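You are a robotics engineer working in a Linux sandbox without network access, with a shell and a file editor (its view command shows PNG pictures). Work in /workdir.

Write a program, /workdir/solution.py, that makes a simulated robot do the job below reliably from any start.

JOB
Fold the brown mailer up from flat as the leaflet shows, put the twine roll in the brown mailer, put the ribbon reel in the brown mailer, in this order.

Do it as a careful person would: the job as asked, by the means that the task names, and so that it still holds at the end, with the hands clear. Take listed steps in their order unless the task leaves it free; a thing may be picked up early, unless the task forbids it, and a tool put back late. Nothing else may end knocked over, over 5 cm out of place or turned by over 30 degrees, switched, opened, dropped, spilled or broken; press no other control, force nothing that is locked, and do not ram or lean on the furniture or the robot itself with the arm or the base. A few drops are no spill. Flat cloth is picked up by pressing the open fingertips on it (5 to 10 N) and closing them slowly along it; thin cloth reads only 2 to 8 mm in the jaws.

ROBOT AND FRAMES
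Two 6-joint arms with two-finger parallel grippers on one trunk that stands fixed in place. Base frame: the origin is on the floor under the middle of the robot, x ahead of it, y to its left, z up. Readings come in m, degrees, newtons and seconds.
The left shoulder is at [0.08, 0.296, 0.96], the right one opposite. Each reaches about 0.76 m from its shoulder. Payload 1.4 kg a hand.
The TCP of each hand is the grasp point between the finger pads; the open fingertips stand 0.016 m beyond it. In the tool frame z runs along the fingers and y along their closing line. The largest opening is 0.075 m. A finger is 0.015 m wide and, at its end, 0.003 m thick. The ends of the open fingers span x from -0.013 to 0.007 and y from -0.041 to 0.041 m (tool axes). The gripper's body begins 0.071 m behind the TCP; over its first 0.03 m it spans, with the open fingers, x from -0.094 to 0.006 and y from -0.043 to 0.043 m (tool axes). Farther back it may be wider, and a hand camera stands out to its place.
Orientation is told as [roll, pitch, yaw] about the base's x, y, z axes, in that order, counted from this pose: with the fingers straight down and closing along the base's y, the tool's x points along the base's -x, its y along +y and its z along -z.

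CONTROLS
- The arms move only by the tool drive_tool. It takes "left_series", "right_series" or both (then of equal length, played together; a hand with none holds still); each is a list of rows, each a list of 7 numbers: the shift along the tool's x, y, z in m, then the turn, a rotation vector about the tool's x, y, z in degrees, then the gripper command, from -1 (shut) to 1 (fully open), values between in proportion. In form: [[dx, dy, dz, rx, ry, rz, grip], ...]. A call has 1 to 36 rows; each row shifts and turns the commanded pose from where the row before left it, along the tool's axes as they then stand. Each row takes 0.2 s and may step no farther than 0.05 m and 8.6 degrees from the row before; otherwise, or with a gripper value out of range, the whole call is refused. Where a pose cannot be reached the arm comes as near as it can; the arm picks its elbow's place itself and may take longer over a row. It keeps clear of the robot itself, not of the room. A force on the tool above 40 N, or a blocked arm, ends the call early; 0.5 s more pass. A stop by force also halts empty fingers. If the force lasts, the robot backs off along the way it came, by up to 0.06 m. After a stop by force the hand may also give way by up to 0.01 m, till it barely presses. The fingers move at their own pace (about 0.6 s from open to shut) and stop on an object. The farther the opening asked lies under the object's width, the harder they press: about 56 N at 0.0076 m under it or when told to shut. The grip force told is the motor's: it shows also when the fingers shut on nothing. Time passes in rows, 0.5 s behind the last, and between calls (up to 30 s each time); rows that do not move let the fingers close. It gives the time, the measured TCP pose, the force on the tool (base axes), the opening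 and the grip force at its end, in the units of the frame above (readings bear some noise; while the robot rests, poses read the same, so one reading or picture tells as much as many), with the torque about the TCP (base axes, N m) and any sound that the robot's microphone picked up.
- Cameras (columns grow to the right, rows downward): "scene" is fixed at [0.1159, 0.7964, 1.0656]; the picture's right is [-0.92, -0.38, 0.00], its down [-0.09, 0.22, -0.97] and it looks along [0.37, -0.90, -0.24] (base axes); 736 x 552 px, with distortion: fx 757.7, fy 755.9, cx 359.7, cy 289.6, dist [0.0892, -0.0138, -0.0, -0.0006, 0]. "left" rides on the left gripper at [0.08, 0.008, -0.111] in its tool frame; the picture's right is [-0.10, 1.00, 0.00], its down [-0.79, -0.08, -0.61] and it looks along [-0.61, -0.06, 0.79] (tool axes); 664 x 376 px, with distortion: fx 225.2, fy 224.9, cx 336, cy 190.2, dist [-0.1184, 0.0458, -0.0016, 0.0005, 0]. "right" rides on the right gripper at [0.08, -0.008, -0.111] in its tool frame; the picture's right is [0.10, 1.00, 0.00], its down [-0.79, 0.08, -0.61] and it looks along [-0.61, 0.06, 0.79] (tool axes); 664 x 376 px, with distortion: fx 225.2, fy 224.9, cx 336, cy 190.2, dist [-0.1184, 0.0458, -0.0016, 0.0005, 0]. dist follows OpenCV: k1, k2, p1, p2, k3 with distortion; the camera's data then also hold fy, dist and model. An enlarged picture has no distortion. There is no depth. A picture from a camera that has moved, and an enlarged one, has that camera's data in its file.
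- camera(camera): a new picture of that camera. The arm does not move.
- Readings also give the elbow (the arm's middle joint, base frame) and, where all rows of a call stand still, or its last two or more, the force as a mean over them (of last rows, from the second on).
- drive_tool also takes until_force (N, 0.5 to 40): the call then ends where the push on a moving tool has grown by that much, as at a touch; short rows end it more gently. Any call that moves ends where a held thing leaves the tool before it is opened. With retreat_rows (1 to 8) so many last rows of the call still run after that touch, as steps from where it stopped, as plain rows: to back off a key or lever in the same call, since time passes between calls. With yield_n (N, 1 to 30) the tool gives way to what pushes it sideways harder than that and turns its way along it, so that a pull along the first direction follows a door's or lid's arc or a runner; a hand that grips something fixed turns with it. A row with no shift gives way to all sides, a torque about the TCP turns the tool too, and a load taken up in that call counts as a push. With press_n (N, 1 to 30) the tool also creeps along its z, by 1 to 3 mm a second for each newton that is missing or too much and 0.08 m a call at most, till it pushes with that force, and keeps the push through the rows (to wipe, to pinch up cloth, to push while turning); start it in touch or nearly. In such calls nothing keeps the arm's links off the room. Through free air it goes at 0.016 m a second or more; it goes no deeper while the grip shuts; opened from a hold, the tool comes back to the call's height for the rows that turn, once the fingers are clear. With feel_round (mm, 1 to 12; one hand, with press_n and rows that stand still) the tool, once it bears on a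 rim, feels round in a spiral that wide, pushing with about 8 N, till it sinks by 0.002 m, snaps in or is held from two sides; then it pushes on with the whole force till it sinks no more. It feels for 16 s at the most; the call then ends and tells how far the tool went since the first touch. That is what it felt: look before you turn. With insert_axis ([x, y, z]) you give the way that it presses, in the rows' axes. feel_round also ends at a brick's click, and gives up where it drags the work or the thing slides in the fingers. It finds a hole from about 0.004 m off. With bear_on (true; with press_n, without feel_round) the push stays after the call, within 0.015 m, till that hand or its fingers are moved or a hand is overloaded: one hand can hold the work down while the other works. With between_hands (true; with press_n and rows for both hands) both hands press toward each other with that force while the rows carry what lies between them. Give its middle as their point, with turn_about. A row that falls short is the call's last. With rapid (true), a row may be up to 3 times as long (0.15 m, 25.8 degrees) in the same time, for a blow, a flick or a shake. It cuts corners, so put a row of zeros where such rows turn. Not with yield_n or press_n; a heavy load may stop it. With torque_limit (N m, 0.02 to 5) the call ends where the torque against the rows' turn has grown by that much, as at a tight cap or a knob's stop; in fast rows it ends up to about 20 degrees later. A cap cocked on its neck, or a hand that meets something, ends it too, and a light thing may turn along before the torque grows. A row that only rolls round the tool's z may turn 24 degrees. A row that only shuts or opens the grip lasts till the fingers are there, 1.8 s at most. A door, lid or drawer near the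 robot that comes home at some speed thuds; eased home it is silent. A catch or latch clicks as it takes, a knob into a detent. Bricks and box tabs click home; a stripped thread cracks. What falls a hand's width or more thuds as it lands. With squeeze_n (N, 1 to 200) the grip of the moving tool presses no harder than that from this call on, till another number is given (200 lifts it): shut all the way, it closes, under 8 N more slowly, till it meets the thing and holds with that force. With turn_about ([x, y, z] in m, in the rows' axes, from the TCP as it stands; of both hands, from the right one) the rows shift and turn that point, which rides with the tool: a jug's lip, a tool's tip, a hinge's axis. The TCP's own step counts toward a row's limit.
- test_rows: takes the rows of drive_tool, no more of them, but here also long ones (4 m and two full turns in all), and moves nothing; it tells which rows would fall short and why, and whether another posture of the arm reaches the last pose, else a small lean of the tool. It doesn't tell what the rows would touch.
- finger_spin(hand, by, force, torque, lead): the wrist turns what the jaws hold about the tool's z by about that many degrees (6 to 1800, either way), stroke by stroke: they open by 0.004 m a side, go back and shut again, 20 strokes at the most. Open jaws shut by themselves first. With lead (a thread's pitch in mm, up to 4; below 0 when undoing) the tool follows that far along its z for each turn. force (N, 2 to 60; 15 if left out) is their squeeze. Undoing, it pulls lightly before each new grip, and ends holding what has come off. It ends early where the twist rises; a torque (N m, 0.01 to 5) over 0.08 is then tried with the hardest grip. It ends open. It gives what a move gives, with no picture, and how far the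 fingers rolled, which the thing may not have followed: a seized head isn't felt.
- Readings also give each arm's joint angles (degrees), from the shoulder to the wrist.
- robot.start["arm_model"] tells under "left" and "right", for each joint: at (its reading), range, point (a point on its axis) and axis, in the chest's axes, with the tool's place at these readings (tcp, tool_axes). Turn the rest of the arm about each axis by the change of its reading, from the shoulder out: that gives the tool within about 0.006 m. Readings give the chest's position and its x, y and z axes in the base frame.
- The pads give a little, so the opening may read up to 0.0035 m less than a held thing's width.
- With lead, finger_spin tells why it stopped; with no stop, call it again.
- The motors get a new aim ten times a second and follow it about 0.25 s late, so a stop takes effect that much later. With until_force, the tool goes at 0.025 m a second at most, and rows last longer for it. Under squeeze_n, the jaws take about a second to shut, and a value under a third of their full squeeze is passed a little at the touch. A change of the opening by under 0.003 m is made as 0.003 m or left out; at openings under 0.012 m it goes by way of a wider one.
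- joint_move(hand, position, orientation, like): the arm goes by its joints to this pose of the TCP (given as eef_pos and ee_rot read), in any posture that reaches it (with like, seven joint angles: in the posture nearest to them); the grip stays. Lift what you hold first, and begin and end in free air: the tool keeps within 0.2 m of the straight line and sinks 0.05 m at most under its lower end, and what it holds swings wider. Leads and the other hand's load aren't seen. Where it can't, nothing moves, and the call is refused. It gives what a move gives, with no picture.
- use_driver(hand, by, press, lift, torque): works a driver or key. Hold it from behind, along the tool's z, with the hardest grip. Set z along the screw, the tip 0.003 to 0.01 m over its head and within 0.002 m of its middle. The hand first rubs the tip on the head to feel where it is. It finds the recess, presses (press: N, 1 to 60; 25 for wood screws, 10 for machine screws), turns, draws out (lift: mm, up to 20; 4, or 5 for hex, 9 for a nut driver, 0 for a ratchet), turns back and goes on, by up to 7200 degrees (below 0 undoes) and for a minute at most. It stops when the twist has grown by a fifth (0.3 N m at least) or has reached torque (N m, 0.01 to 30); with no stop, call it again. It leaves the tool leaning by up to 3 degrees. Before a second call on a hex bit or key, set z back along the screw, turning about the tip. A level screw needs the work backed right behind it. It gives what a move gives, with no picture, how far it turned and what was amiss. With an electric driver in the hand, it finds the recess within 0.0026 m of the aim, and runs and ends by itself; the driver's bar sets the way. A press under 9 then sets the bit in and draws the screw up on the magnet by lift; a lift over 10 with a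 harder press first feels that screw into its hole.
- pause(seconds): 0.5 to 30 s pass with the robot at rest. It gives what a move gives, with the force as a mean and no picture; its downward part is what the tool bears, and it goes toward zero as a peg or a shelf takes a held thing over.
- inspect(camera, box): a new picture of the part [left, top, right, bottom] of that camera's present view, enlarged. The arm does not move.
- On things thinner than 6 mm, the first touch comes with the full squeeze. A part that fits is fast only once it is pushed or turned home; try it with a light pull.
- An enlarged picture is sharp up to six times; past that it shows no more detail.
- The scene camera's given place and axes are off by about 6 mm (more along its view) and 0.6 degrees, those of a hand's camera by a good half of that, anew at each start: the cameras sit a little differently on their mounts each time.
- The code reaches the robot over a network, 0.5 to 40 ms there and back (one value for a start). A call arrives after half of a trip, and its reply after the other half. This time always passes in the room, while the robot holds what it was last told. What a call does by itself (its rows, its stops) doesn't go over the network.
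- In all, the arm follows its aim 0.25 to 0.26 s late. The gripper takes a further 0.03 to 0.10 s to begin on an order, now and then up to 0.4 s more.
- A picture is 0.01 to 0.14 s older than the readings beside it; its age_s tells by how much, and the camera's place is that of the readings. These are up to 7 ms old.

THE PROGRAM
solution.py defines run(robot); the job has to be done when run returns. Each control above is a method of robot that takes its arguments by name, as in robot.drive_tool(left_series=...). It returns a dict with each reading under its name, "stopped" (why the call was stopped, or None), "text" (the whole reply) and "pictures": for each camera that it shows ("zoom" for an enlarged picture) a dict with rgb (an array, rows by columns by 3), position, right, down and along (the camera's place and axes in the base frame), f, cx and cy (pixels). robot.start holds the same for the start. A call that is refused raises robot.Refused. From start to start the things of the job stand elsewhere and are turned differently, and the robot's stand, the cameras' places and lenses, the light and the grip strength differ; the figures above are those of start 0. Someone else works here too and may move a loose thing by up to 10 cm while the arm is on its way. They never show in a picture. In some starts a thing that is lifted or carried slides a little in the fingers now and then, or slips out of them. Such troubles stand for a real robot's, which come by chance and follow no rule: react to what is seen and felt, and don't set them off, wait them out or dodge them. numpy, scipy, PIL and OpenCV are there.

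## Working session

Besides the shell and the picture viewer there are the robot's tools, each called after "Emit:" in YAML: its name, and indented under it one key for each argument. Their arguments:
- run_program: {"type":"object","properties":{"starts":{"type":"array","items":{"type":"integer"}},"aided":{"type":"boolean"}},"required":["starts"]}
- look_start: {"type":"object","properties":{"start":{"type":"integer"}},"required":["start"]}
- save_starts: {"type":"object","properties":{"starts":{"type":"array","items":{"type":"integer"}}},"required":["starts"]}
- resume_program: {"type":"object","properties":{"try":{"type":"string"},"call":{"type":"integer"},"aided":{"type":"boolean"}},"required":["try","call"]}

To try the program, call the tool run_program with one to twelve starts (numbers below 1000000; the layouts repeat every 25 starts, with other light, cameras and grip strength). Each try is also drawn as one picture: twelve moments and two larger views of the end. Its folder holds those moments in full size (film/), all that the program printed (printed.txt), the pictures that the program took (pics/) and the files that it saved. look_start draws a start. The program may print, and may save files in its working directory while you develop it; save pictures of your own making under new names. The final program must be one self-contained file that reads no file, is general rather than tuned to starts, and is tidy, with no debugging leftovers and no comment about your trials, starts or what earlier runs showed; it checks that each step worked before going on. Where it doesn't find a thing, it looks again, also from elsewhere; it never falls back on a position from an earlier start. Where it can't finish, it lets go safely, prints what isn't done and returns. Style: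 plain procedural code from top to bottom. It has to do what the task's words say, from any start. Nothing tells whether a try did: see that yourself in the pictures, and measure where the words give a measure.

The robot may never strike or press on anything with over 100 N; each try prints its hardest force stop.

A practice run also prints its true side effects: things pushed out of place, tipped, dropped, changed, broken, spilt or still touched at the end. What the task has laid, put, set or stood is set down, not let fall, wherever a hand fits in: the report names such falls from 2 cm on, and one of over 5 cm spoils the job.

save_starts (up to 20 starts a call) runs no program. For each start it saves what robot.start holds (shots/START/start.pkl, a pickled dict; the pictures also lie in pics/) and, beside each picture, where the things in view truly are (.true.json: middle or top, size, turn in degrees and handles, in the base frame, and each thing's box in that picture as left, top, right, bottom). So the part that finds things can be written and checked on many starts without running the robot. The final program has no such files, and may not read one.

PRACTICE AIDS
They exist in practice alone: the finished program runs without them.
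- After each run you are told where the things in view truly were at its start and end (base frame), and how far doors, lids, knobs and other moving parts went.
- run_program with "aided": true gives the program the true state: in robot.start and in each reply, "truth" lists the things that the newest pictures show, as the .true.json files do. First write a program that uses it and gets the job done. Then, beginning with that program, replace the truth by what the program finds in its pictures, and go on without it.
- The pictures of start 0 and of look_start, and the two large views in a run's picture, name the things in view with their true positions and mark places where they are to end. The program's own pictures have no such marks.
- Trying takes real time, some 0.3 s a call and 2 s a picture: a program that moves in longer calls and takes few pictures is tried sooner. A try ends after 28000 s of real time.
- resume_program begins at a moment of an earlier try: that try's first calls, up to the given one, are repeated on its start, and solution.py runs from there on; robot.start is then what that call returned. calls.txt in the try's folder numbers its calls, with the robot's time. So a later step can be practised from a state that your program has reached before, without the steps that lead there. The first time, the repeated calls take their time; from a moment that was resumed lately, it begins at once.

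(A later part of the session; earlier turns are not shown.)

```bash
cd /workdir && cat src/a_core.py
```

```text
import cv2
import numpy as np
from scipy.optimize import least_squares
from scipy.spatial.transform import Rotation

TABLE = 0.74
HANDS = ('left', 'right')
SIDE = {'left': -1, 'right': 1}
OTHER = {'left': 'right', 'right': 'left'}
DOWN = np.diag([-1., 1., -1.])
JOINTS = [0, 1, 3, 4, 5, 6]
STIFFNESS = np.array([80., 80., 80., 10., 10., 10.])
S = {}


class Stuck(Exception):
    """A step did not work, however often it was tried."""


# ---------------------------------------------------------------- geometry

def A(*v):
    return np.array(v, float)


def rot(x=0., y=0., z=0.):
    return cv2.Rodrigues(np.radians(A(x, y, z)))[0]


def rotvec(R):
    return np.degrees(Rotation.from_matrix(R).as_rotvec())


def wrap(a):
    return (a + 180) % 360 - 180


def sin(a):
    return np.sin(np.radians(a))


def cos(a):
    return np.cos(np.radians(a))


def unit(v):
    return v / (np.linalg.norm(v, axis=-1, keepdims=True) + 1e-12)


def flat_pose(x, y, yaw):
    return rot(z=yaw), A(x, y, TABLE)


def yaw_of(X):
    return np.degrees(np.arctan2(X[0][1, 0], X[0][0, 0]))


def stance(az=0., tilt=0., lean=0., flip=False):
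    """Tool axes: closing along the y of a frame turned by az, fingers tilted toward that y,
    wrist leaning to the camera's side, which is that frame's -x (+x if flipped)."""
    return rot(z=az) @ rot(x=tilt) @ rot(z=180 * flip) @ rot(y=-lean) @ DOWN


# ---------------------------------------------------------------- arms

def setup(robot):
    start = robot.start
    S.clear()
    S.update(robot=robot, last=start, arm={}, cmd={}, grip={}, offset={}, mount={}, cast={}, unsure=set(HANDS),
             folds={}, at={}, pins={}, clicks=0)
    C, c = np.array(start['chest axes']).T, np.array(start['chest position'])
    for h in HANDS:
        m = start['arm_model'][h]
        S['arm'][h] = dict(at=np.array(m['at'])[JOINTS], range=np.array(m['range'])[JOINTS],
                           point=np.array(m['point'])[JOINTS] @ C.T + c,
                           axis=unit(np.array(m['axis'])[JOINTS] @ C.T), p=C @ m['tcp'] + c,
                           R=Rotation.from_matrix(C @ np.array(m['tool_axes']).T).as_matrix())
        S['cmd'][h] = reading(h)
        S['grip'][h] = min(width(h), 75.)
        S['offset'][h], S['mount'][h] = np.zeros(6), np.zeros(6)
    S['mount']['scene'] = np.zeros(6)


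def reading(h):
    turn = Rotation.from_euler('xyz', S['last'][h + '_ee_rot'], degrees=True).as_matrix()
    return np.array(S['last'][h + '_eef_pos']), turn @ DOWN


def joints(h):
    return np.array(S['last'][h + '_joint angles'])[JOINTS]


def width(h):
    return S['last'][h + '_width'] * 1000


def forward(h, q):
    """TCP place and axes, and each joint's point and axis."""
    m = S['arm'][h]
    R, t, points, axes = np.eye(3), np.zeros(3), [], []
    for a, p, d in zip(m['axis'], m['point'], np.radians(q - m['at'])):
        points.append(R @ p + t)
        axes.append(R @ a)
        Q = cv2.Rodrigues(a * d)[0]
        t, R = t + R @ (p - Q @ p), R @ Q
    return R @ m['p'] + t, R @ m['R'], np.array(points), np.array(axes)


def inverse(h, p, R):
    """Joint angles for a pose, and the degrees left to the nearest limit."""
    m, s = S['arm'][h], SIDE[h]
    d = p - m['point'][0]
    q = A(s * np.degrees(np.arctan2(d[1], d[0])), 40, 90, 50, 90, 0)
    D = forward(h, q)[1].T @ R
    q[5] = s * np.degrees(np.arctan2(D[1, 0] - D[0, 1], D[0, 0] + D[1, 1]))
    for _ in range(40):
        P, Q, points, axes = forward(h, q)
        e = np.r_[p - P, 0.2 * cv2.Rodrigues(R @ Q.T)[0].ravel()]
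        if np.linalg.norm(e) < 1e-4:
            break
        J = np.vstack([np.cross(axes, P - points).T, 0.2 * axes.T])
        step = np.degrees(J.T @ np.linalg.solve(J @ J.T + 1e-4 * np.eye(6), e))
        q += step * min(1, 25 / np.abs(step).max())
    q = wrap(q)
    off_trunk = min((p + R @ A(0.1, 0, -0.12))[0] - 0.14, points[4, 0] - 0.16)
    spare = min(np.minimum(q - m['range'][:, 0], m['range'][:, 1] - q).min(), q[2] - 30, 500 * off_trunk)
    return q, spare if np.linalg.norm(e) < 1e-3 else -99


def shifted(h, q, pose, dq):
    """The pose, reached at joint angles q, after they have changed by dq."""
    (p0, R0), (p1, R1) = forward(h, q)[:2], forward(h, q + dq)[:2]
    return pose[0] + p1 - p0, R1 @ R0.T @ pose[1]


def true_pose(h):
    return shifted(h, joints(h), reading(h), S['offset'][h])


def command(h, p, R, push=None, at=None):
    """What to order so that the TCP truly stands at (p, R) while pushing with a force at a point."""
    q = inverse(h, p, R)[0]
    dq = -S['offset'][h]
    if push is not None:
        points, axes = forward(h, q)[2:]
        dq = dq + np.degrees(np.cross(axes, at - points) @ push / STIFFNESS)
    return shifted(h, q, (p, R), dq)


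def rows_for(h, way, step, turn):
    (p, R), rows = S['cmd'][h], []
    for q, Q, opening in way:
        spin = rotvec(R.T @ Q)
        n = int(max(1, np.ceil(np.linalg.norm(q - p) / step - 1e-6), np.ceil(np.linalg.norm(spin) / turn)))
        for grip in np.linspace(S['grip'][h], S['grip'][h] if opening is None else opening, n + 1)[1:]:
            rows.append([float(x) for x in (*(R.T @ (q - p) / n), *(spin / n), grip / 37.5 - 1)])
            R = R @ rot(*(spin / n))
        p, R, S['grip'][h] = q, Q, grip
    S['cmd'][h] = p, R
    return rows


def drive(ways, step=0.03, turn=8, still=0, **options):
    """Run the hands through their waypoints (place, axes, opening in mm). False if cut short."""
    series = {h: rows_for(h, way, step, turn) for h, way in ways.items()}
    n = max(len(rows) for rows in series.values()) + still
    for h, rows in series.items():
        rows += [[0, 0, 0, 0, 0, 0, float(S['grip'][h] / 37.5 - 1)]] * (n - len(rows))
    for i in range(0, n, 36):
        reply = S['robot'].drive_tool(**{h + '_series': rows[i:i + 36] for h, rows in series.items()}, **options)
        S['last'] = reply
        S['clicks'] += any('heard' in line and 'click' in line for line in reply['text'].split('\n'))
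        if reply['stopped'] or 'short by' in reply['text']:
            print('CUT', str(reply['stopped'])[:70], [l[55:170] for l in reply['text'].split('\n') if 'short' in l])  # DEV
            if 'blocked' in str(reply['stopped']): open('blocked.txt', 'a').write(f"{[(h, S['cmd'][h][0], len(series.get(h, ''))) for h in HANDS]}\n{reply['text']}\n\n")  # DEV
            if S.get('loud'): print(reply['text'])  # DEV
            for h in HANDS if reply['stopped'] else series:
                S['cmd'][h] = reading(h)
                S['unsure'].add(h)
            for h in [h for h in S['pins'] if reply['stopped'] and h not in series]:
                pin(h, *S['pins'].pop(h))
            return False
    return True


def partway(start, end, share):
    (p0, R0), (p1, R1, opening) = start[:2], end
    return p0 + share * (p1 - p0), R0 @ rot(*share * rotvec(R0.T @ R1)), opening


def bear_down(h, goal):
    """Go to a waypoint far beyond what the hand touches. In one call the robot would take itself for blocked."""
    return (go(h, partway(S['cmd'][h], goal, 1 / 3), step=0.015) and go(h, partway(S['cmd'][h], goal, 1 / 2), step=0.015)
            and go(h, goal, step=0.015, still=1))


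def pin(h, pressed, touching, *way_off):
    """Bear down on the mailer until unpin. A stop lets go of it; then the hand bears down anew."""
    for share in (1, 0.8, 0.6):
        if bear_down(h, partway(touching, pressed, share)):
            break
        go(h, touching, step=0.012)
    S['pins'][h] = pressed, touching, *way_off


def unpin(h):
    way = S['pins'].pop(h)
    go(h, *way[1:-1], step=0.012, still=1)
    go(h, way[-1], step=0.02)
    rep('unpin')  # DEV
    retire(h)


def go(h, *way, **options):
    return drive({h: way}, **options)


def set_grip(h, opening, **options):
    return go(h, (*S['cmd'][h], opening), **options)


def jump(h, p, R):
    """A move by the joints, which also makes the commanded pose known again."""
    angles = Rotation.from_matrix(R @ DOWN).as_euler('xyz', degrees=True)
    try:
        S['last'] = S['robot'].joint_move(hand=h, position=[float(x) for x in p],
                                          orientation=[float(x) for x in angles])
    except S['robot'].Refused as e:
        print('REFUSED', e)  # DEV
        return False
    if S['last']['stopped']: print('JUMP CUT', S['last']['stopped'])  # DEV
    S['cmd'][h] = np.array(p), R
    S['unsure'].discard(h)
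    return True


def swing(h, p, R, opening=None):
    """Waypoints through free air on which the joints turn evenly."""
    p0, R0 = S['cmd'][h]
    q0, q1 = inverse(h, p0, R0)[0], inverse(h, p, R)[0]
    n = int(max(np.abs(q1 - q0).max() / 6, np.linalg.norm(p - p0) / 0.035)) + 1
    way = [(p0 + (p - p0) * k / n, forward(h, q0 + (q1 - q0) * k / n)[1], opening) for k in range(1, n)]
    return way + [(p, R, opening)]


def home(h):
    return A(0.33, -0.33 * SIDE[h], 0.97), DOWN


def approach(h, waypoint, height=0.88):
    """Through free air to a waypoint, keeping the TCP above a height until right over it."""
    p, R, opening = waypoint
    p0, R0 = S['cmd'][h]
    over = A(*p[:2], max(height, p[2]))
    if np.linalg.norm((p - p0)[:2]) > 0.03 or np.linalg.norm(rotvec(R0.T @ R)) > 20 or h in S['unsure']:
        if p0[2] < height - 0.002:
            go(h, (A(*p0[:2], height), R0, None), step=0.045)
        go(h, *swing(h, over, R, opening), step=0.04)
        if h in S['unsure']:
            jump(h, over, R)
    return go(h, waypoint, step=0.04)


def retire(h):
    p, R = S['cmd'][h]
    if np.linalg.norm(p - home(h)[0]) < 0.001 and h not in S['unsure']:
        return
    if p[2] < 0.85:
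        go(h, (A(p[0], p[1], 0.86), R, None), step=0.045)
    go(h, *swing(h, *home(h), 0), step=0.045)
    if h in S['unsure']:
        jump(h, *home(h))
```

```bash
cd /workdir && cat src/d_fold.py
```

```text
# ---------------------------------------------------------------- hands on the mailer

FLAPS = {'front': (0, -51.5, 0, 52.5), 'back': (0, 51.5, 180, 53), 'tuck': (0, 204.5, 180, 45.2),
         'right inner': (148.2, 0, 90, 51), 'left inner': (-148.2, 0, -90, 51),
         'right outer': (88.2, 0, 90, 53), 'left outer': (-88.2, 0, -90, 53), 'floor': (0, 0, 90, 0)}
TIP = (-4, 0, 16)


def frame(flap, X=None):
    """Axes on the table under a flap's crease: x along the crease, y away from the flap.
    The floor's stand under its middle, with x toward the lid."""
    R, t = X or S['X']
    u, v, turn, _ = FLAPS[flap]
    return R @ rot(z=turn), t + R @ A(u, v, 0) / 1000


def tool_pose(F, place, R, tip=TIP):
    R = F[0] @ R
    return F[1] + (F[0] @ A(*place) - R @ A(*tip)) / 1000, R


def aim(h, F, place, R, tip=TIP, opening=None, push=None):
    """The waypoint that brings a point of the hand to a place in the frame F (both in mm)."""
    p, R = tool_pose(F, place, R, tip)
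    if not S.get('quiet') and inverse(h, p, R)[1] < 0: print('  !! reach', h, np.round(inverse(h, p, R)[0]), np.round(p, 2))  # DEV
    force = None if push is None else F[0] @ A(*push)
    return (*command(h, p, R, force, p + R @ A(*tip) / 1000), opening)


def tip_place(h, F, tip=TIP):
    p, R = true_pose(h)
    return F[0].T @ ((p - F[1]) * 1000 + R @ A(*tip))


def toe(lean):
    """The lowest point along the fingertip's width."""
    return np.interp(lean, (-6, 6), (-10, 1))


def margin(h, F, poses):
    return min(inverse(h, *tool_pose(F, place, R))[1] for place, R in poses)


def natural(h, F, places, tilt):
    """The tool's axes with this tilt in which these places are easiest to reach."""
    options = [(stance(0, tilt, lean, flip), lean) for lean in (0, 10, 20) for flip in (False, True)]
    return max(options, key=lambda o: min(margin(h, F, [(place, o[0]) for place in places]), 10) - o[1] / 10)[0]


def hover(h, flap, place, R, *guesses, height=0.86):
    """Look at the mailer from above a flap, and follow it if it has moved."""
    for _ in range(3):
        approach(h, aim(h, frame(flap), place, R, opening=75), height)
        if observe(h, *guesses) < 0.012:
            break


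def hold(h, F, place, R, press=20):
    """Pin the mailer's floor with the closed fingertips."""
    x, y = place
    off = aim(h, F, A(x, y, 3) - R[:, 2] * 75 / -R[2, 2], R, opening=0)
    approach(h, off)
    go(h, aim(h, F, (x, y, 12), R), step=0.02, still=1)
    go(h, aim(h, F, (x, y, 3), R, push=(0, 0, -3)), step=0.004)
    pin(h, aim(h, F, (x, y, 3), R, push=(0, 0, -press)), aim(h, F, (x, y, 3), R), aim(h, F, (x, y, 10), R), off)
    rep('hold', h, F)  # DEV


# ---------------------------------------------------------------- starting a crease, moving the mailer

def crack_point(h, flap, grasp, z, tilt, opening, press=0.):
    """The waypoint that sets the inner finger on the card behind a crease, the outer one being at the flap's edge."""
    along, lean, flip = grasp
    return aim(h, frame(flap), (along, 70.5 - FLAPS[flap][3], z), stance(0, tilt, lean, flip),
               (toe(lean), (1 - 2 * flip) * (opening / 2 + 1.5), 16), push=(0, 0, -press))


def crack(h, flap, grasp, press, squeeze):
    """One finger pins the card behind a crease while the other squeezes the flap's edge up."""
    def point(*args):
        return crack_point(h, flap, grasp, *args)

    go(h, point(45, 3.5, 75), point(12, 3.5, 75), still=1)
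    go(h, point(3, 3.5, 75, 3), step=0.004)
    bear_down(h, point(3, 3.5, 75, press))
    rep('  press', h, frame(flap), (toe(grasp[1]), (1 - 2 * grasp[2]) * 39, 16))  # DEV
    set_grip(h, 0, squeeze_n=squeeze, still=1)
    w = width(h)
    if w > 40:
        go(h, *[point(3, -t, w - 0.1 * t, press) for t in np.linspace(-3.5, 29, 8)[1:]], step=0.05)
        rep(f'  top {w:.1f} {width(h):.1f}', h, frame(flap), (toe(grasp[1]), (1 - 2 * grasp[2]) * w / 2, 16))  # DEV
        go(h, point(3, -29, w - 3, 6)[:2] + (75,), still=1)
    go(h, point(40, -10, 75)[:2] + (75,), point(80, 0, 75))
    rep(f'cracked {w:.1f}')  # DEV


def grasps(*places):
    """Ways to stand over a flap: the place along its crease, the lean and which way round."""
    return [(along, lean, flip) for along in places for lean in (0, 12, 25) for flip in (0, 1)]


FRONT_GRASPS = grasps(-30, 30, -60, 60)


def choose_crack(h, flap, options):
    """The grasp with which the flap is easiest to crack."""
    def ease(grasp):
        poses = (100, 0, 75), (3, 3.5, 75, 20), (3, -29, 55, 20)
        spare = min(inverse(h, *crack_point(h, flap, grasp, *pose)[:2])[1] for pose in poses)
        return min(spare, 12) + spare / 20 - grasp[1] / 5 - abs(grasp[0]) / 60

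    S['quiet'] = 1  # DEV
    print('ajar', flap, max(options, key=ease), round(max(map(ease, options))))  # DEV
    best = max(options, key=ease)
    S['quiet'] = 0  # DEV
    return best


def set_ajar(h, flap, grasp, wanted):
    """Crack a flap's crease until the flap stays up by this angle."""
    for attempt in range(6):
        hover(h, flap, (grasp[0], -20, 85), stance(0, 0, *grasp[1:]))
        angle = adopt(flap)
        if angle > wanted - 2 * max(attempt - 2, 0):
            return
        if attempt < 5:
            crack(h, flap, grasp, *((20, 15) if attempt < 2 else (24, 18)))
            S['folds'][flap] = max(angle, 0) + 9
    raise Stuck(f'the {flap} flap does not come up')


def on_table(place):
    return np.eye(3), A(*place[:2], TABLE)


def route(X, goal, steps=8):
    """Poses from one place to another, drawn back where the blank would brush the leaflet."""
    gap, turn, way = distance_to(S['leaflet']), wrap(yaw_of(goal) - yaw_of(X)), []
    for share in np.linspace(0, 1, steps + 1)[1:]:
        x, y, _ = X[1] + share * (goal[1] - X[1])
        for back in np.arange(0, 0.05, 0.004):
            pose = flat_pose(x - back, y, yaw_of(X) + share * turn)
            if gap[cell(np.vstack(footprint(pose, S['folds'])))].min() > 0.015:
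                break
        way.append(pose)
    return way


def at_station(goal):
    return np.linalg.norm(S['X'][1] - goal[1]) < 0.025 and abs(wrap(yaw_of(S['X']) - yaw_of(goal))) < 6


def under(X, spot):
    return on_table(X[1] + X[0] @ spot)


def plan_slide(way):
    """How many steps of the way both hands can slide the blank, and each one's spot on it and its axes for that."""
    plans = []
    for line in range(-40, 41, 10):
        poses = [X for X in [S['X']] + way if abs(line + wrap(yaw_of(X) - yaw_of(S['X']))) < 42]
        choice = {}
        for h in HANDS:
            spot, options = A(0, 0.015, 0) - SIDE[h] * 0.095 * S['X'][0].T @ A(-sin(line), cos(line), 0), []
            for tilt, lean in ((0, 0), (5, 12), (10, 25), (20, 35), (28, 42)):
                R, count = stance(0, SIDE[h] * tilt, lean), 0
                while count < len(poses) and margin(h, under(poses[count], spot), [((0, 0, z), R) for z in (85, -40)]) > 6:
                    count += 1
                options.append((count - lean / 30, count, (spot, R)))
            choice[h] = max(options, key=lambda option: option[0])
        merits, counts, _ = zip(*choice.values())
        plans.append((min(merits) + sum(merits) / 100 - abs(line) / 100, min(counts) - 1, {h: choice[h][2] for h in HANDS}))
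    return max(plans, key=lambda plan: plan[0])[1:]


def slide(goal, press=12):
    """Press the fingertips of both hands on the flat blank and slide it toward a pose."""
    steps, spots = plan_slide(route(S['X'], goal))
    print('slide', steps, [(np.round(spot[:2] * 1000), np.round(R[:, 2], 2)) for spot, R in spots.values()])  # DEV
    if steps < 1:
        raise Stuck('the mailer is out of reach')

    def tips(X):
        return {h: under(X, spots[h][0])[1] for h in HANDS}

    def bear(stops, z, force=0., opening=0, **options):
        """Through stops, each with both tips' places and the places that they are drawn toward."""
        return drive({h: [aim(h, on_table(at[h]), (0, 0, z), spots[h][1], opening=opening,
                              push=force * (0.45 * unit(toward[h] - at[h]) - A(0, 0, 1))) for at, toward in stops]
                      for h in HANDS}, **options)

    for h in HANDS:
        approach(h, aim(h, under(S['X'], spots[h][0]), (0, 0, 85), spots[h][1], opening=75), 0.825)
    if observe('left' if S['X'][1][1] > 0 else 'right') > 0.02:
        return [retire(h) for h in HANDS]
    way = [tips(X) for X in [S['X']] + route(S['X'], goal, 24)]
    ahead = way[1:] + [{h: 2 * way[-1][h] - way[-2][h] for h in HANDS}]
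    stops = list(zip(way, ahead))[:3 * steps + 1]
    bear([(way[0], way[0])], 12, step=0.02, still=1)
    bear([(way[0], way[0])], 3, 3, step=0.005)
    for force in (0.6 * press, press):
        bear([(way[0], way[0])], 3, force, step=0.012, still=1)
    rep('  pressed', 'left', on_table(way[0]['left'])); rep('  ', 'right', on_table(way[0]['right']))  # DEV
    bear(stops[:1], 3, press, step=0.012)
    bear(stops[1:], 3, press, step=0.05, still=3)
    rep('  slid', 'left', on_table(stops[-1][0]['left'])); rep('  ', 'right', on_table(stops[-1][0]['right']))  # DEV
    now = {h: A(*tip_place(h, on_table((0, 0)))[:2] / 1000, TABLE) for h in HANDS}
    across, before = now['left'] - now['right'], way[0]['left'] - way[0]['right']
    R = rot(z=np.degrees(np.arctan2(across[1], across[0]) - np.arctan2(before[1], before[0]))) @ S['X'][0]
    S['X'] = R, (now['left'] + now['right']) / 2 - R @ A(0, 0.015, 0)
    bear([(now, now)], 3, press, step=0.012)
    bear([(now, now)], 10, step=0.012)
    bear([(now, now)], 85, opening=75)
    rep('  lifted')  # DEV
    observe('left' if S['X'][1][1] > 0 else 'right')


def slide_to(goal):
    for _ in range(8):
        if at_station(goal):
            return
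        slide(goal)
    raise Stuck('the mailer could not be slid to where both hands reach it')


def pinch(h, along, lean, flip):
    """Close the fingers on the front wall as it stands, which brings it upright. Gives the tips' height on it."""
    F, length, angle = frame('front'), FLAPS['front'][3], S['folds']['front']
    depth = min(26, length * sin(angle) - 1.5)
    z, edge = 1.5 + length * sin(angle) - depth, -length * cos(angle)
    face = edge + depth * cos(angle) / sin(angle)
    R, tip, gap = stance(0, 0, lean, flip), (toe(lean), 0, 16), min(abs(face - edge) + 30, 75)

    def point(y, z, opening, **more):
        return aim(h, F, (along, y, z), R, tip, opening, **more)

    middle, height = (edge + face) / 2, length + 1.5 - depth
    go(h, point(middle, 80, gap), point(middle, z + 10, gap), still=1)
    go(h, point(middle, z, gap, push=(0, 0, -2 * (z < 5))), step=0.005, still=1)
    rep('  around', h, F, tip)  # DEV
    for opening in np.arange(gap - 10, 11.9, -5):
        a = max(min(angle, 180 - angle), np.degrees(np.arctan2(depth + 3, opening)))
        y = middle if a <= angle or angle > 90 else opening / 2 - length * cos(a)
        step = point(y, 1.5 + length * sin(a) - depth, opening, push=(0, 0, -2 * (angle < 60)))
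        go(h, step, step=0.008, squeeze_n=30)
    go(h, *[step[:2] + (0,)] * 2, point(0, height, 0, push=(0, 0, -1.5)), step=0.008, still=1)
    set_grip(h, 0, squeeze_n=200, still=1)
    rep(f'pinched {width(h):.1f}', h, F, tip)  # DEV
    return height


def drag(h, grasp, way):
    """Pinch the front wall and draw the mailer through these poses."""
    along, lean, flip = grasp
    R, tip, before = stance(0, 0, lean, flip), (toe(lean), 0, 16), S['folds']['front']
    height = pinch(h, *grasp)
    if 1 < width(h) < 5:
        go(h, *[aim(h, frame('front', X), (along, 0, height), R, tip, push=(0, 0, -1.5)) for X in way],
           step=0.012, turn=4, still=2)
        S['X'] = min(way, key=lambda X: np.linalg.norm(tip_place(h, frame('front', X), tip)[:2] - (along, 0))
                     + np.linalg.norm(rotvec((X[0] @ R).T @ true_pose(h)[1])))
        S['folds']['front'] = max(before, 45)
        rep(f'dragged {width(h):.1f}', h, frame('front'))  # DEV
    F, rest = frame('front'), S['folds']['front']
    y = -(height + 52) / 2 * cos(rest)
    go(h, aim(h, F, (along, y, max(12, height * sin(rest))), R, tip, 50), step=0.012, still=1)
    go(h, aim(h, F, (along, y, 85), R, tip))
    rep('let go')  # DEV
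    hover(h, 'front', (along, -20, 85), R)
    adopt('front')


def choose_grasp(hands, way):
    """The hand and its grasp on the front wall that take the mailer farthest along the way, and how far that is."""
    options = []
    for h in hands:
        for grasp in FRONT_GRASPS:
            along, lean, flip = grasp
            R, spare = stance(0, 0, lean, flip), []
            for X in [S['X']] + way:
                spare.append(margin(h, frame('front', X), [((along, -25, 110), R), ((along, -25, 0), R)]))
                if spare[-1] < 4:
                    spare.pop()
                    break
            if spare:
                options.append((4 * len(spare) + min(*spare, 15) - lean / 5 - abs(along) / 15, h, grasp, len(spare) - 1))
    if not options:
        raise Stuck('the front wall is out of reach')
    return max(options)[1:]


def move_mailer(hands, goal):
    """Draw the mailer to a pose by its front wall, in as many grasps as it takes."""
    for _ in range(6):
        h, grasp, steps = choose_grasp(hands, route(S['X'], goal))
        print('grasp', h, grasp, steps)  # DEV
        retire(OTHER[h])
        planned = S['X']
        hover(h, 'front', (grasp[0], -20, 85), stance(0, 0, *grasp[1:]))
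        if np.linalg.norm(S['X'][1] - planned[1]) < 0.02:
            drag(h, grasp, route(S['X'], goal)[:max(steps, 1)])
        if at_station(goal) and S['folds']['front'] > 30:
            return retire(h)
    raise Stuck('the mailer could not be moved to where both hands reach it')


# ---------------------------------------------------------------- the front and back walls

def wall_point(h, F, along, R, angle, force=1., radius=40, down=0.):
    """The waypoint of a fingertip that pushes a wall up from outside."""
    normal = A(0, sin(angle), cos(angle))
    place = A(along, -radius * cos(angle), 1.5 + radius * sin(angle)) - 3 * normal
    return aim(h, F, place, R, push=normal * force * (0.033 * angle + 0.8) * 40 / radius + down * A(0, 0.4, -0.92))


def bear_on_wall(h, F, along, R):
    """Press the overfolded front wall farther down. Its ears stand on the side flaps; they may give, but not fold."""
    def press(force):
        go(h, wall_point(h, F, along, R, 142, 0, down=force), step=0.012, still=3)
        fine(f'  force {force}', h, F)  # DEV
        return reading(h)[0][2]

    for force in (12, 17, 21):
        level = press(force)
    for _ in range(8):
        wait(3)
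        if reading(h)[0][2] < level - 0.0015:
            force -= 4
            level = press(force)
    fine('  waited', h, F)  # DEV
    go(h, wall_point(h, F, along, R, 142, 1.5), step=0.012)


def overfold(h, flap, along, R, start):
    """Bend a wall well past upright, hold it there and let it come back slowly."""
    F = frame(flap)
    go(h, *[wall_point(h, F, along, R, a) for a in (*np.arange(start, 135, 15), 140)],
       wall_point(h, F, along, R, 142, 1.5), step=0.008)
    rep('  over', h, F)  # DEV
    if flap == 'front':
        bear_on_wall(h, F, along, R)
    else:
        wait(25)
    go(h, *[wall_point(h, F, along, R, a, max(0, (a - 90) / 60)) for a in range(135, 60, -10)], step=0.008)
    go(h, aim(h, F, (along, -70, 60), R))
    fine('raised', h, F)  # DEV


def slip_under(h, F, flap, along, edge, R):
    """Run the closed fingertips along the table, in under the raised edge of a flap."""
    z = np.clip(0.4 * FLAPS[flap][3] * sin(S['folds'][flap]), 4, 8)
    approach(h, aim(h, F, (along, edge - 27, 40), R, opening=0))
    go(h, aim(h, F, (along, edge - 17, z + 8), R), still=1)
    go(h, aim(h, F, (along, edge - 14, z), R), step=0.004)
    go(h, aim(h, F, (along, edge + 10, z + 1), R), step=0.01)
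    rep('  under', h, F)  # DEV


def raise_front(h):
    for _ in range(3):
        along = -26 * np.sign(frame('front')[0][0, 0])
        set_ajar(h, 'front', choose_crack(h, 'front', grasps(along, 2 * along)), 15)
        F, angle = frame('front'), S['folds']['front']
        retire(h)
        hold(OTHER[h], F, (along, 65), natural(OTHER[h], F, [(along, 65, 3), (along, 110, 120)], -35))
        R = natural(h, F, [(along, -80, 50), (along, 30, 25)], 48)
        slip_under(h, F, 'front', along, -52.5, R)
        overfold(h, 'front', along, R, max(angle, 25))
        unpin(OTHER[h])
        S['folds'].update({'front': 85, 'left front ear': -10, 'right front ear': -10})
        hover(h, 'front', (along, -90, 85), natural(h, F, [(along, -90, 120)], 0), {'front': angle})
        if adopt('front') > 66:
            return retire(h)
    raise Stuck('the front wall does not stay up')


def raise_back(h):
    """Slide a fingertip under the tuck flap, swing the lid up with the back wall, and bend that past upright.
    The tip draws outward as it lifts: pushed toward the crease, the lid would bend instead of the wall."""
    for _ in range(3):
        before = dict(S['folds'])
        if before.get('back', 0) < 25:
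            set_ajar(h, 'tuck', choose_crack(h, 'tuck', grasps(0, -20, 20)), 14)
        F = frame('back')
        hold(OTHER[h], F, (0, 54), natural(OTHER[h], F, [(0, 54, 3), (0, 100, 120)], -32))
        R = natural(h, F, [(0, -225, 40), (0, -200, 150), (0, 25, 170), (0, 35, 30)], 55)
        slip_under(h, F, 'tuck', 0, -198, R)
        go(h, aim(h, F, (0, -172, 20), R), aim(h, F, (0, -157, 30), R), step=0.01)
        rep('  low', h, F)  # DEV
        for angle, radius in ((22, 163), (36, 168), (52, 171), (68, 171), (84, 169), (98, 166), (92, 135), (88, 95),
                              (90, 50)):
            go(h, wall_point(h, F, 0, R, angle, 1, radius), step=0.015)
            rep(f'  swing {angle} {radius}', h, F)  # DEV
        overfold(h, 'back', 0, R, 100)
        go(h, aim(h, F, (0, -200, 90), R))
        retire(h)
        unpin(OTHER[h])
        S['folds'].update(back=76, lid=-8)
        hover(OTHER[h], 'front', (0, -60, 100), natural(OTHER[h], frame('front'), [(0, -60, 120)], 0),
              {'back': 50}, {'back': before.get('back', 0), 'lid': 0}, {'back': 3, 'lid': 85})
        if adopt('back', 'lid', 'tuck') > 60:
            return
        retire(OTHER[h])
        if S['folds']['lid'] > 40:
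            break
    raise Stuck('the back wall does not stay up')
```

```bash
cd /workdir && cat src/d_side.py
```

```text
# ---------------------------------------------------------------- the ears

def look_at_side(h, *guesses):
    hover(h, h + ' outer', (-15 * SIDE[h], -75, 95), stance(0, 0, 25, h == 'left'), *guesses)


def fold_ear(h, ear):
    """Push the front or back ear well round with a fingertip from the side, so that it rests square to its wall."""
    F, s = frame('floor'), SIDE[h]
    end, goal, R = (1, 157, stance(0, 50 * s, 40)) if ear == 'back' else (-1, 149, stance(0, 48 * s, 12))

    def point(a, force=0.):
        push = force * (0.3 + a / 110) * A(-end * cos(a), s * sin(a), 0)
        return aim(h, F, (end * (54 - 36 * sin(a)), -s * (85 + 36 * cos(a)), 24), R, push=push)

    approach(h, aim(h, F, (end * 88 + 5, -s * 171, 64), R, opening=0), 0.81)
    go(h, aim(h, F, (end * 88 + 5, -s * 121, 24), R), step=0.015)
    go(h, *[point(a, 1) for a in (0, 30, 60, 90, 110, 128)], step=0.008)
    rep('  ear 128', h, F)  # DEV
    order = goal - 8
    for _ in range(3):
        go(h, point(order, 1), step=0.006, still=1)
        x, y, _ = tip_place(h, F)
        short = goal - np.degrees(np.arctan2(54 - end * x, -s * y - 85))
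        rep(f'  ear {order:.0f} short {short:.0f}', h, F)  # DEV
        if short < 2:
            break
        order += min(short, 10)
    wait(10)
    go(h, *[point(a) for a in (130, 105, 80, 55)], step=0.008)
    go(h, aim(h, F, (end * 30, -s * 165, 55), R))
    S['folds'][f'{h} {ear} ear'] = 92
    rep(f'{h} {ear} ear', h, F)  # DEV


def fold_ears(h):
    hold(OTHER[h], frame('floor'), (-4, 34 * SIDE[h]), stance(0, -17 * SIDE[h], 33))
    look_at_side(h)
    ears = ['back', 'front']
    for _ in range(3):
        for ear in ears:
            fold_ear(h, ear)
        look_at_side(h)
        ears = [ear for ear in ears if sticks_out(h, ear)]
        if not ears:
            return
    raise Stuck(f'the {h} {ears[0]} ear does not stay in')


def straighten_front(h):
    """Push the front wall, which the ears have drawn outward, upright again: the ears of a leaning wall stand so
    high that the side wall cannot close over them."""
    look_at_side(h)
    F, s = frame('floor'), SIDE[h]
    R = stance(0, 55 * s, 8)
    approach(h, aim(h, F, (-90, -s * 150, 55), R, opening=0), 0.81)
    go(h, aim(h, F, (-90, -s * 72, 34), R), step=0.02)
    for force in (1.5, 2.5, 4):
        go(h, aim(h, F, (-56, -s * 72, 34), R, push=(force, 0, 0)), step=0.008, still=1)
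        fine(f'  upright {force}', h, F)  # DEV
        if tip_place(h, F)[0] > -57:
            break
    go(h, aim(h, F, (-82, -s * 72, 34), R), step=0.004)
    go(h, aim(h, F, (-90, -s * 150, 70), R))
    fine('straight', h, F)  # DEV


def clamp_ear(h):
    """Pinch a back ear, swing the back wall upright by it, and pin the mailer through the ear's lower edge."""
    def point(wall, off, opening, force=0.):
        R = stance(0, 0, wall - 46)
        place = A(51.5 + 24 * cos(wall) - 28.5 * sin(wall), -85 * SIDE[h], 1.5 + 24 * sin(wall) + 28.5 * cos(wall))
        return aim(h, frame('floor'), place - off * R[:, 2], R, (1, 0, 16), opening, (0, 0, -force))

    for _ in range(3):
        look_at_side(h)
        start = np.clip(S['seen']['back'], 66, 80)
        approach(h, point(start, 70, 44))
        go(h, point(start, 0, 44), step=0.012, still=1)
        rep('  around', h, frame('floor'), (1, 0, 16))  # DEV
        go(h, point(start, 0, 10), step=0.003)
        go(h, point(start, 0, 0), squeeze_n=200, still=3)
        rep(f'  on ear w{width(h):.1f}', h, frame('floor'), (1, 0, 16))  # DEV
        if 1 < width(h) < 5:
            go(h, *[point(wall, 0, 0, 2) for wall in np.linspace(start, 90, 5)[1:]], step=0.005, turn=3, still=1)
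            rep('  swung', h, frame('floor'), (1, 0, 16))  # DEV
            pin(h, point(90, 0, 0, 17), point(90, 0, 0), point(90, 0, 34), point(90, 70, 34))
            rep(f'clamp w{width(h):.1f}', h, frame('floor'), (1, 0, 16))  # DEV
            S['folds']['back'] = 86
            return
        go(h, point(start, 0, 44), point(start, 70, 44))
    raise Stuck(f'the {h} back ear is not caught')


# ---------------------------------------------------------------- the side walls

LEAN = 33


def side_point(h, y, z, tilt, opening, *push):
    """The waypoint that brings the tip of the outer finger to a place beside a side wall."""
    flip = h == 'left'
    return aim(h, frame(h + ' outer'), (-7 * SIDE[h], y, z), stance(0, tilt, LEAN, flip),
               (1, (2 * flip - 1) * opening / 2, 16), opening, (0, *push) if push else None)


def outer_tip(h):
    """Where the tip of the outer finger is, across the side wall's crease and above the table."""
    return tip_place(h, frame(h + ' outer'), (1, -SIDE[h] * width(h) / 2, 16))[1:]


def side_way(h, *points):
    for args in points:
        go(h, side_point(h, *args), step=0.006, turn=4)
        rep(f'  {args[:2]} w{width(h):.0f} {outer_tip(h).round()}')  # DEV


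def roll_top(h):
    """Slide the jaws over the inner wall and the wall's narrow top, and bend the crease behind that."""
    F, flip, along = frame(h + ' outer'), h == 'left', -10 * SIDE[h]
    approach(h, side_point(h, -130, 50, 52, 36), 0.82)
    go(h, side_point(h, -127, 14, 52, 36), still=1)
    go(h, side_point(h, -122, 6, 52, 36), step=0.004, still=1)
    z = 6 + np.clip(6 - outer_tip(h)[1], -3, 3) * 0.7
    side_way(h, (-101, z, 52, 36), (-96, 24, 52, 36, 0, 0.7), (-76, 32, 50, 30, 0.6, 0.6))

    def point(outer, tilt, opening, depth, force):
        crease = A(along, -53.1 * cos(outer), 1.5 + 53.1 * sin(outer))
        place = crease - depth * A(0, -sin(tilt), cos(tilt)) - 1.5 * A(0, cos(tilt), sin(tilt))
        tip = 1, -SIDE[h] * max(opening, 3) / 2, 16
        return aim(h, F, place, stance(0, tilt, LEAN, flip), tip, opening, force * A(0, sin(outer), cos(outer)))

    def depth_now():
        p = tip_place(h, F, (1, -SIDE[h] * (width(h) / 2 - 1.5), 16))
        return 53.1 - np.hypot(p[1], p[2] - 1.5)

    depth = 4
    for opening in (24, 14, 14):
        go(h, point(32, 50, opening, depth, 1), step=0.006, still=1)
        rep(f'  deep w{width(h):.1f} d{depth_now():.1f} x{depth:.1f}')  # DEV
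        depth += np.clip(0.8 * (2 - depth_now()), -4, 4) * (opening < 20)
    go(h, point(32, 50, 0, depth, 0), squeeze_n=18, still=2)
    rep(f'  clamped w{width(h):.1f} d{depth_now():.1f}', h, F, (1, 0, 16))  # DEV
    for outer, tilt, force in ((22, 48, 2), (10, 45, 5), (6, 32, 6), (5, 18, 7), (4, 4, 7), (3, -8, 7), (3, -16, 7)):
        go(h, point(outer, tilt, 0, 2, -force), step=0.008, turn=4)
        rep(f'  roll {outer} {tilt} w{width(h):.1f}', h, F, (1, 0, 16))  # DEV
    wait(4)
    go(h, point(5, -8, 0, 0, -1), point(25, -8, 0, 0, 1), point(42, -8, 0, 0, 1.5), step=0.008, still=3)
    rep(f'  lifted w{width(h):.1f}', h, F, (1, 0, 16))  # DEV
    go(h, point(28, 0, 0, 0, 0), step=0.008)
    go(h, aim(h, F, (along, -47, 38), stance(0, 0, LEAN, flip), (1, 0, 16), 34), step=0.008, still=1)
    go(h, aim(h, F, (2 * along, -47, 100), stance(0, 0, LEAN, flip), (1, 0, 16), 34), step=0.02)
    S['folds'].update(side_state(h, 14, 52, 15))
    rep('top', h, F)  # DEV


def wall_grip(h, z, opening, force=0.):
    """The waypoint of jaws that stand astride a side wall. Higher up they stand farther from the lid."""
    along = -SIDE[h] * (7 + 0.4 * max(z - 25, 0))
    return aim(h, frame(h + ' outer'), (along, 3.5, z), stance(0, 0, LEAN, h == 'left'), (1, 0, 16), opening,
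               (0, 0, -force))


def shut_wall(h):
    """Squeeze a doubled wall shut, no harder than it takes: a hard squeeze sets the tab beyond the slot.
    The tab drags on the floor, so the jaws let up now and then."""
    for squeezes in [(7, 12, 25, 45)] + 5 * [(12, 25, 45)]:
        for squeeze in squeezes:
            go(h, wall_grip(h, 24, 0, 1), step=0.005, still=4, squeeze_n=squeeze)
            fine(f'  shut {squeeze} w{width(h):.1f}', h, frame(h + ' outer'), (1, 0, 16))  # DEV
            if width(h) < (10.4 if squeeze < 45 else 11.5):
                return
        set_grip(h, width(h) + 6, still=2)
        fine(f'  let up w{width(h):.1f}')  # DEV


def stroke_down(h):
    """Ease the grip on a doubled wall and let the jaws slide down it, which draws its tab into the slot."""
    clicks = S['clicks']
    if width(h) < 9.2:
        set_grip(h, 0, squeeze_n=2, still=3)
        fine(f'  eased w{width(h):.1f}')  # DEV
    for force in (9, 15):
        if S['clicks'] == clicks:
            go(h, wall_grip(h, 12, 0, force), step=0.01, still=2, squeeze_n=6)
            fine(f'  down {force} w{width(h):.1f}', h, frame(h + ' outer'), (1, 0, 16))  # DEV
    go(h, wall_grip(h, 12, 0), step=0.012, still=1)


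def close_side(h):
    """Lift the outer wall with one finger, turn the inner wall in with the other, and draw its tab home."""
    clicks, z = S['clicks'], np.clip(S['seen'][h + ' outer'] / 3, 5, 12)
    go(h, side_point(h, -85, 62, 50, 75), side_point(h, -70, 22, 50, 75), still=1)
    side_way(h, (-62, z, 50, 75), (-50, z, 50, 75), (-44, 17, 50, 75, 0.5, 0.5), (-36, 28, 53, 75, 1.2, 1),
             (-22, 37, 58, 75, 2.3, 1))
    extra = np.zeros(2)
    for z, tilt, opening, inward, down in ((39, 58, 75, 2.2, 0), (38, 56, 52, 2, 0), (37, 38, 44, 1.4, 0.5),
                                           (36, 19, 35, 0.9, 1.3), (34, 0, 27, 0.6, 2), (25, 0, 26, 0.6, 3.5)):
        side_way(h, (-2, z, tilt, opening, inward + extra[0], extra[1] - down))
        extra += np.clip(0.12 * (A(-2, z) - outer_tip(h)), -0.6, 0.6)
    for attempt in range(4):
        if attempt:
            go(h, wall_grip(h, 12, 16), still=2)
            go(h, wall_grip(h, 26, 16), step=0.005, still=1)
            fine('  again', h, frame(h + ' outer'), (1, 0, 16))  # DEV
        shut_wall(h)
        if S['clicks'] == clicks:
            stroke_down(h)
        if S['clicks'] > clicks:
            break
    go(h, wall_grip(h, 16, 32), still=2)
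    go(h, wall_grip(h, 25, 32), wall_grip(h, 90, 32), step=0.015)
    rep(f'closed {S["clicks"] - clicks}')  # DEV


def seat(h):
    """Lay the closed fingers across the top of a side wall and press its tab down into the slot."""
    F, R = frame(h + ' outer'), stance(0, 55, 28, h == 'left')

    def point(z, force=0.):
        return aim(h, F, (-8 * SIDE[h], 19, z), R, (1, 0, 16), 0, (0, 0, -force))

    go(h, point(90), point(66), still=1)
    go(h, point(54, 2), step=0.005)
    rep('  on top', h, F, (1, 0, 16))  # DEV
    for force in (8, 16):
        go(h, point(53, force), step=0.01, still=2)
        fine(f'  seat {force}', h, F, (1, 0, 16))  # DEV
    go(h, point(54), step=0.012)
    go(h, point(90))


def side_state(h, outer, top, inner):
    return {h + ' outer': outer, h + ' top': top, h + ' inner': inner}


def fold_side(h):
    """Tells whether the tab was heard to click."""
    clicks = S['clicks']
    look_at_side(h)
    roll_top(h)
    for _ in range(3):
        look_at_side(h)
        close_side(h)
        S['folds'].update(side_state(h, 90, 85, 95))
        look_at_side(h, side_state(h, 53, 45, 65), side_state(h, 14, 52, 20))
        if S['seen'][h + ' outer'] > 75:
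            seat(h)
            rep('seated')  # DEV
            return S['clicks'] > clicks
        adopt(h + ' outer', h + ' top', h + ' inner')
    raise Stuck(f'the tab of the {h} wall is not in its slot')


def clamp_wall(h):
    """Pinch a finished side wall, which keeps its ears in place, and pin the mailer through it."""
    go(h, wall_grip(h, 90, 34))
    go(h, wall_grip(h, 25, 34), wall_grip(h, 14, 34), step=0.015, still=1)
    go(h, wall_grip(h, 14, 0), squeeze_n=40, still=3)
    pin(h, wall_grip(h, 12, 0, 18), wall_grip(h, 14, 0), wall_grip(h, 14, 32), wall_grip(h, 90, 32))
    rep(f'clamp wall w{width(h):.1f}', h, frame(h + ' outer'))  # DEV


def fold_ends():
    """Both ends: the ears in, the outer walls up, the inner walls rolled over them."""
    fold_ears('right')
    retire('right')
    unpin('left')
    fold_ears('left')
    mark('ears')  # DEV
    clamp_ear('left')
    unpin('right')
    mark('clamped')  # DEV
    straighten_front('right')
    clicked = fold_side('right')
    clamp_wall('right')
    unpin('left')
    mark('right')  # DEV
    fold_side('left')
    retire('left')
    unpin('right')
    if not clicked:
        look_at_side('right')
        seat('right')
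        retire('right')
    fine('ends')  # DEV
    mark('left')  # DEV
```

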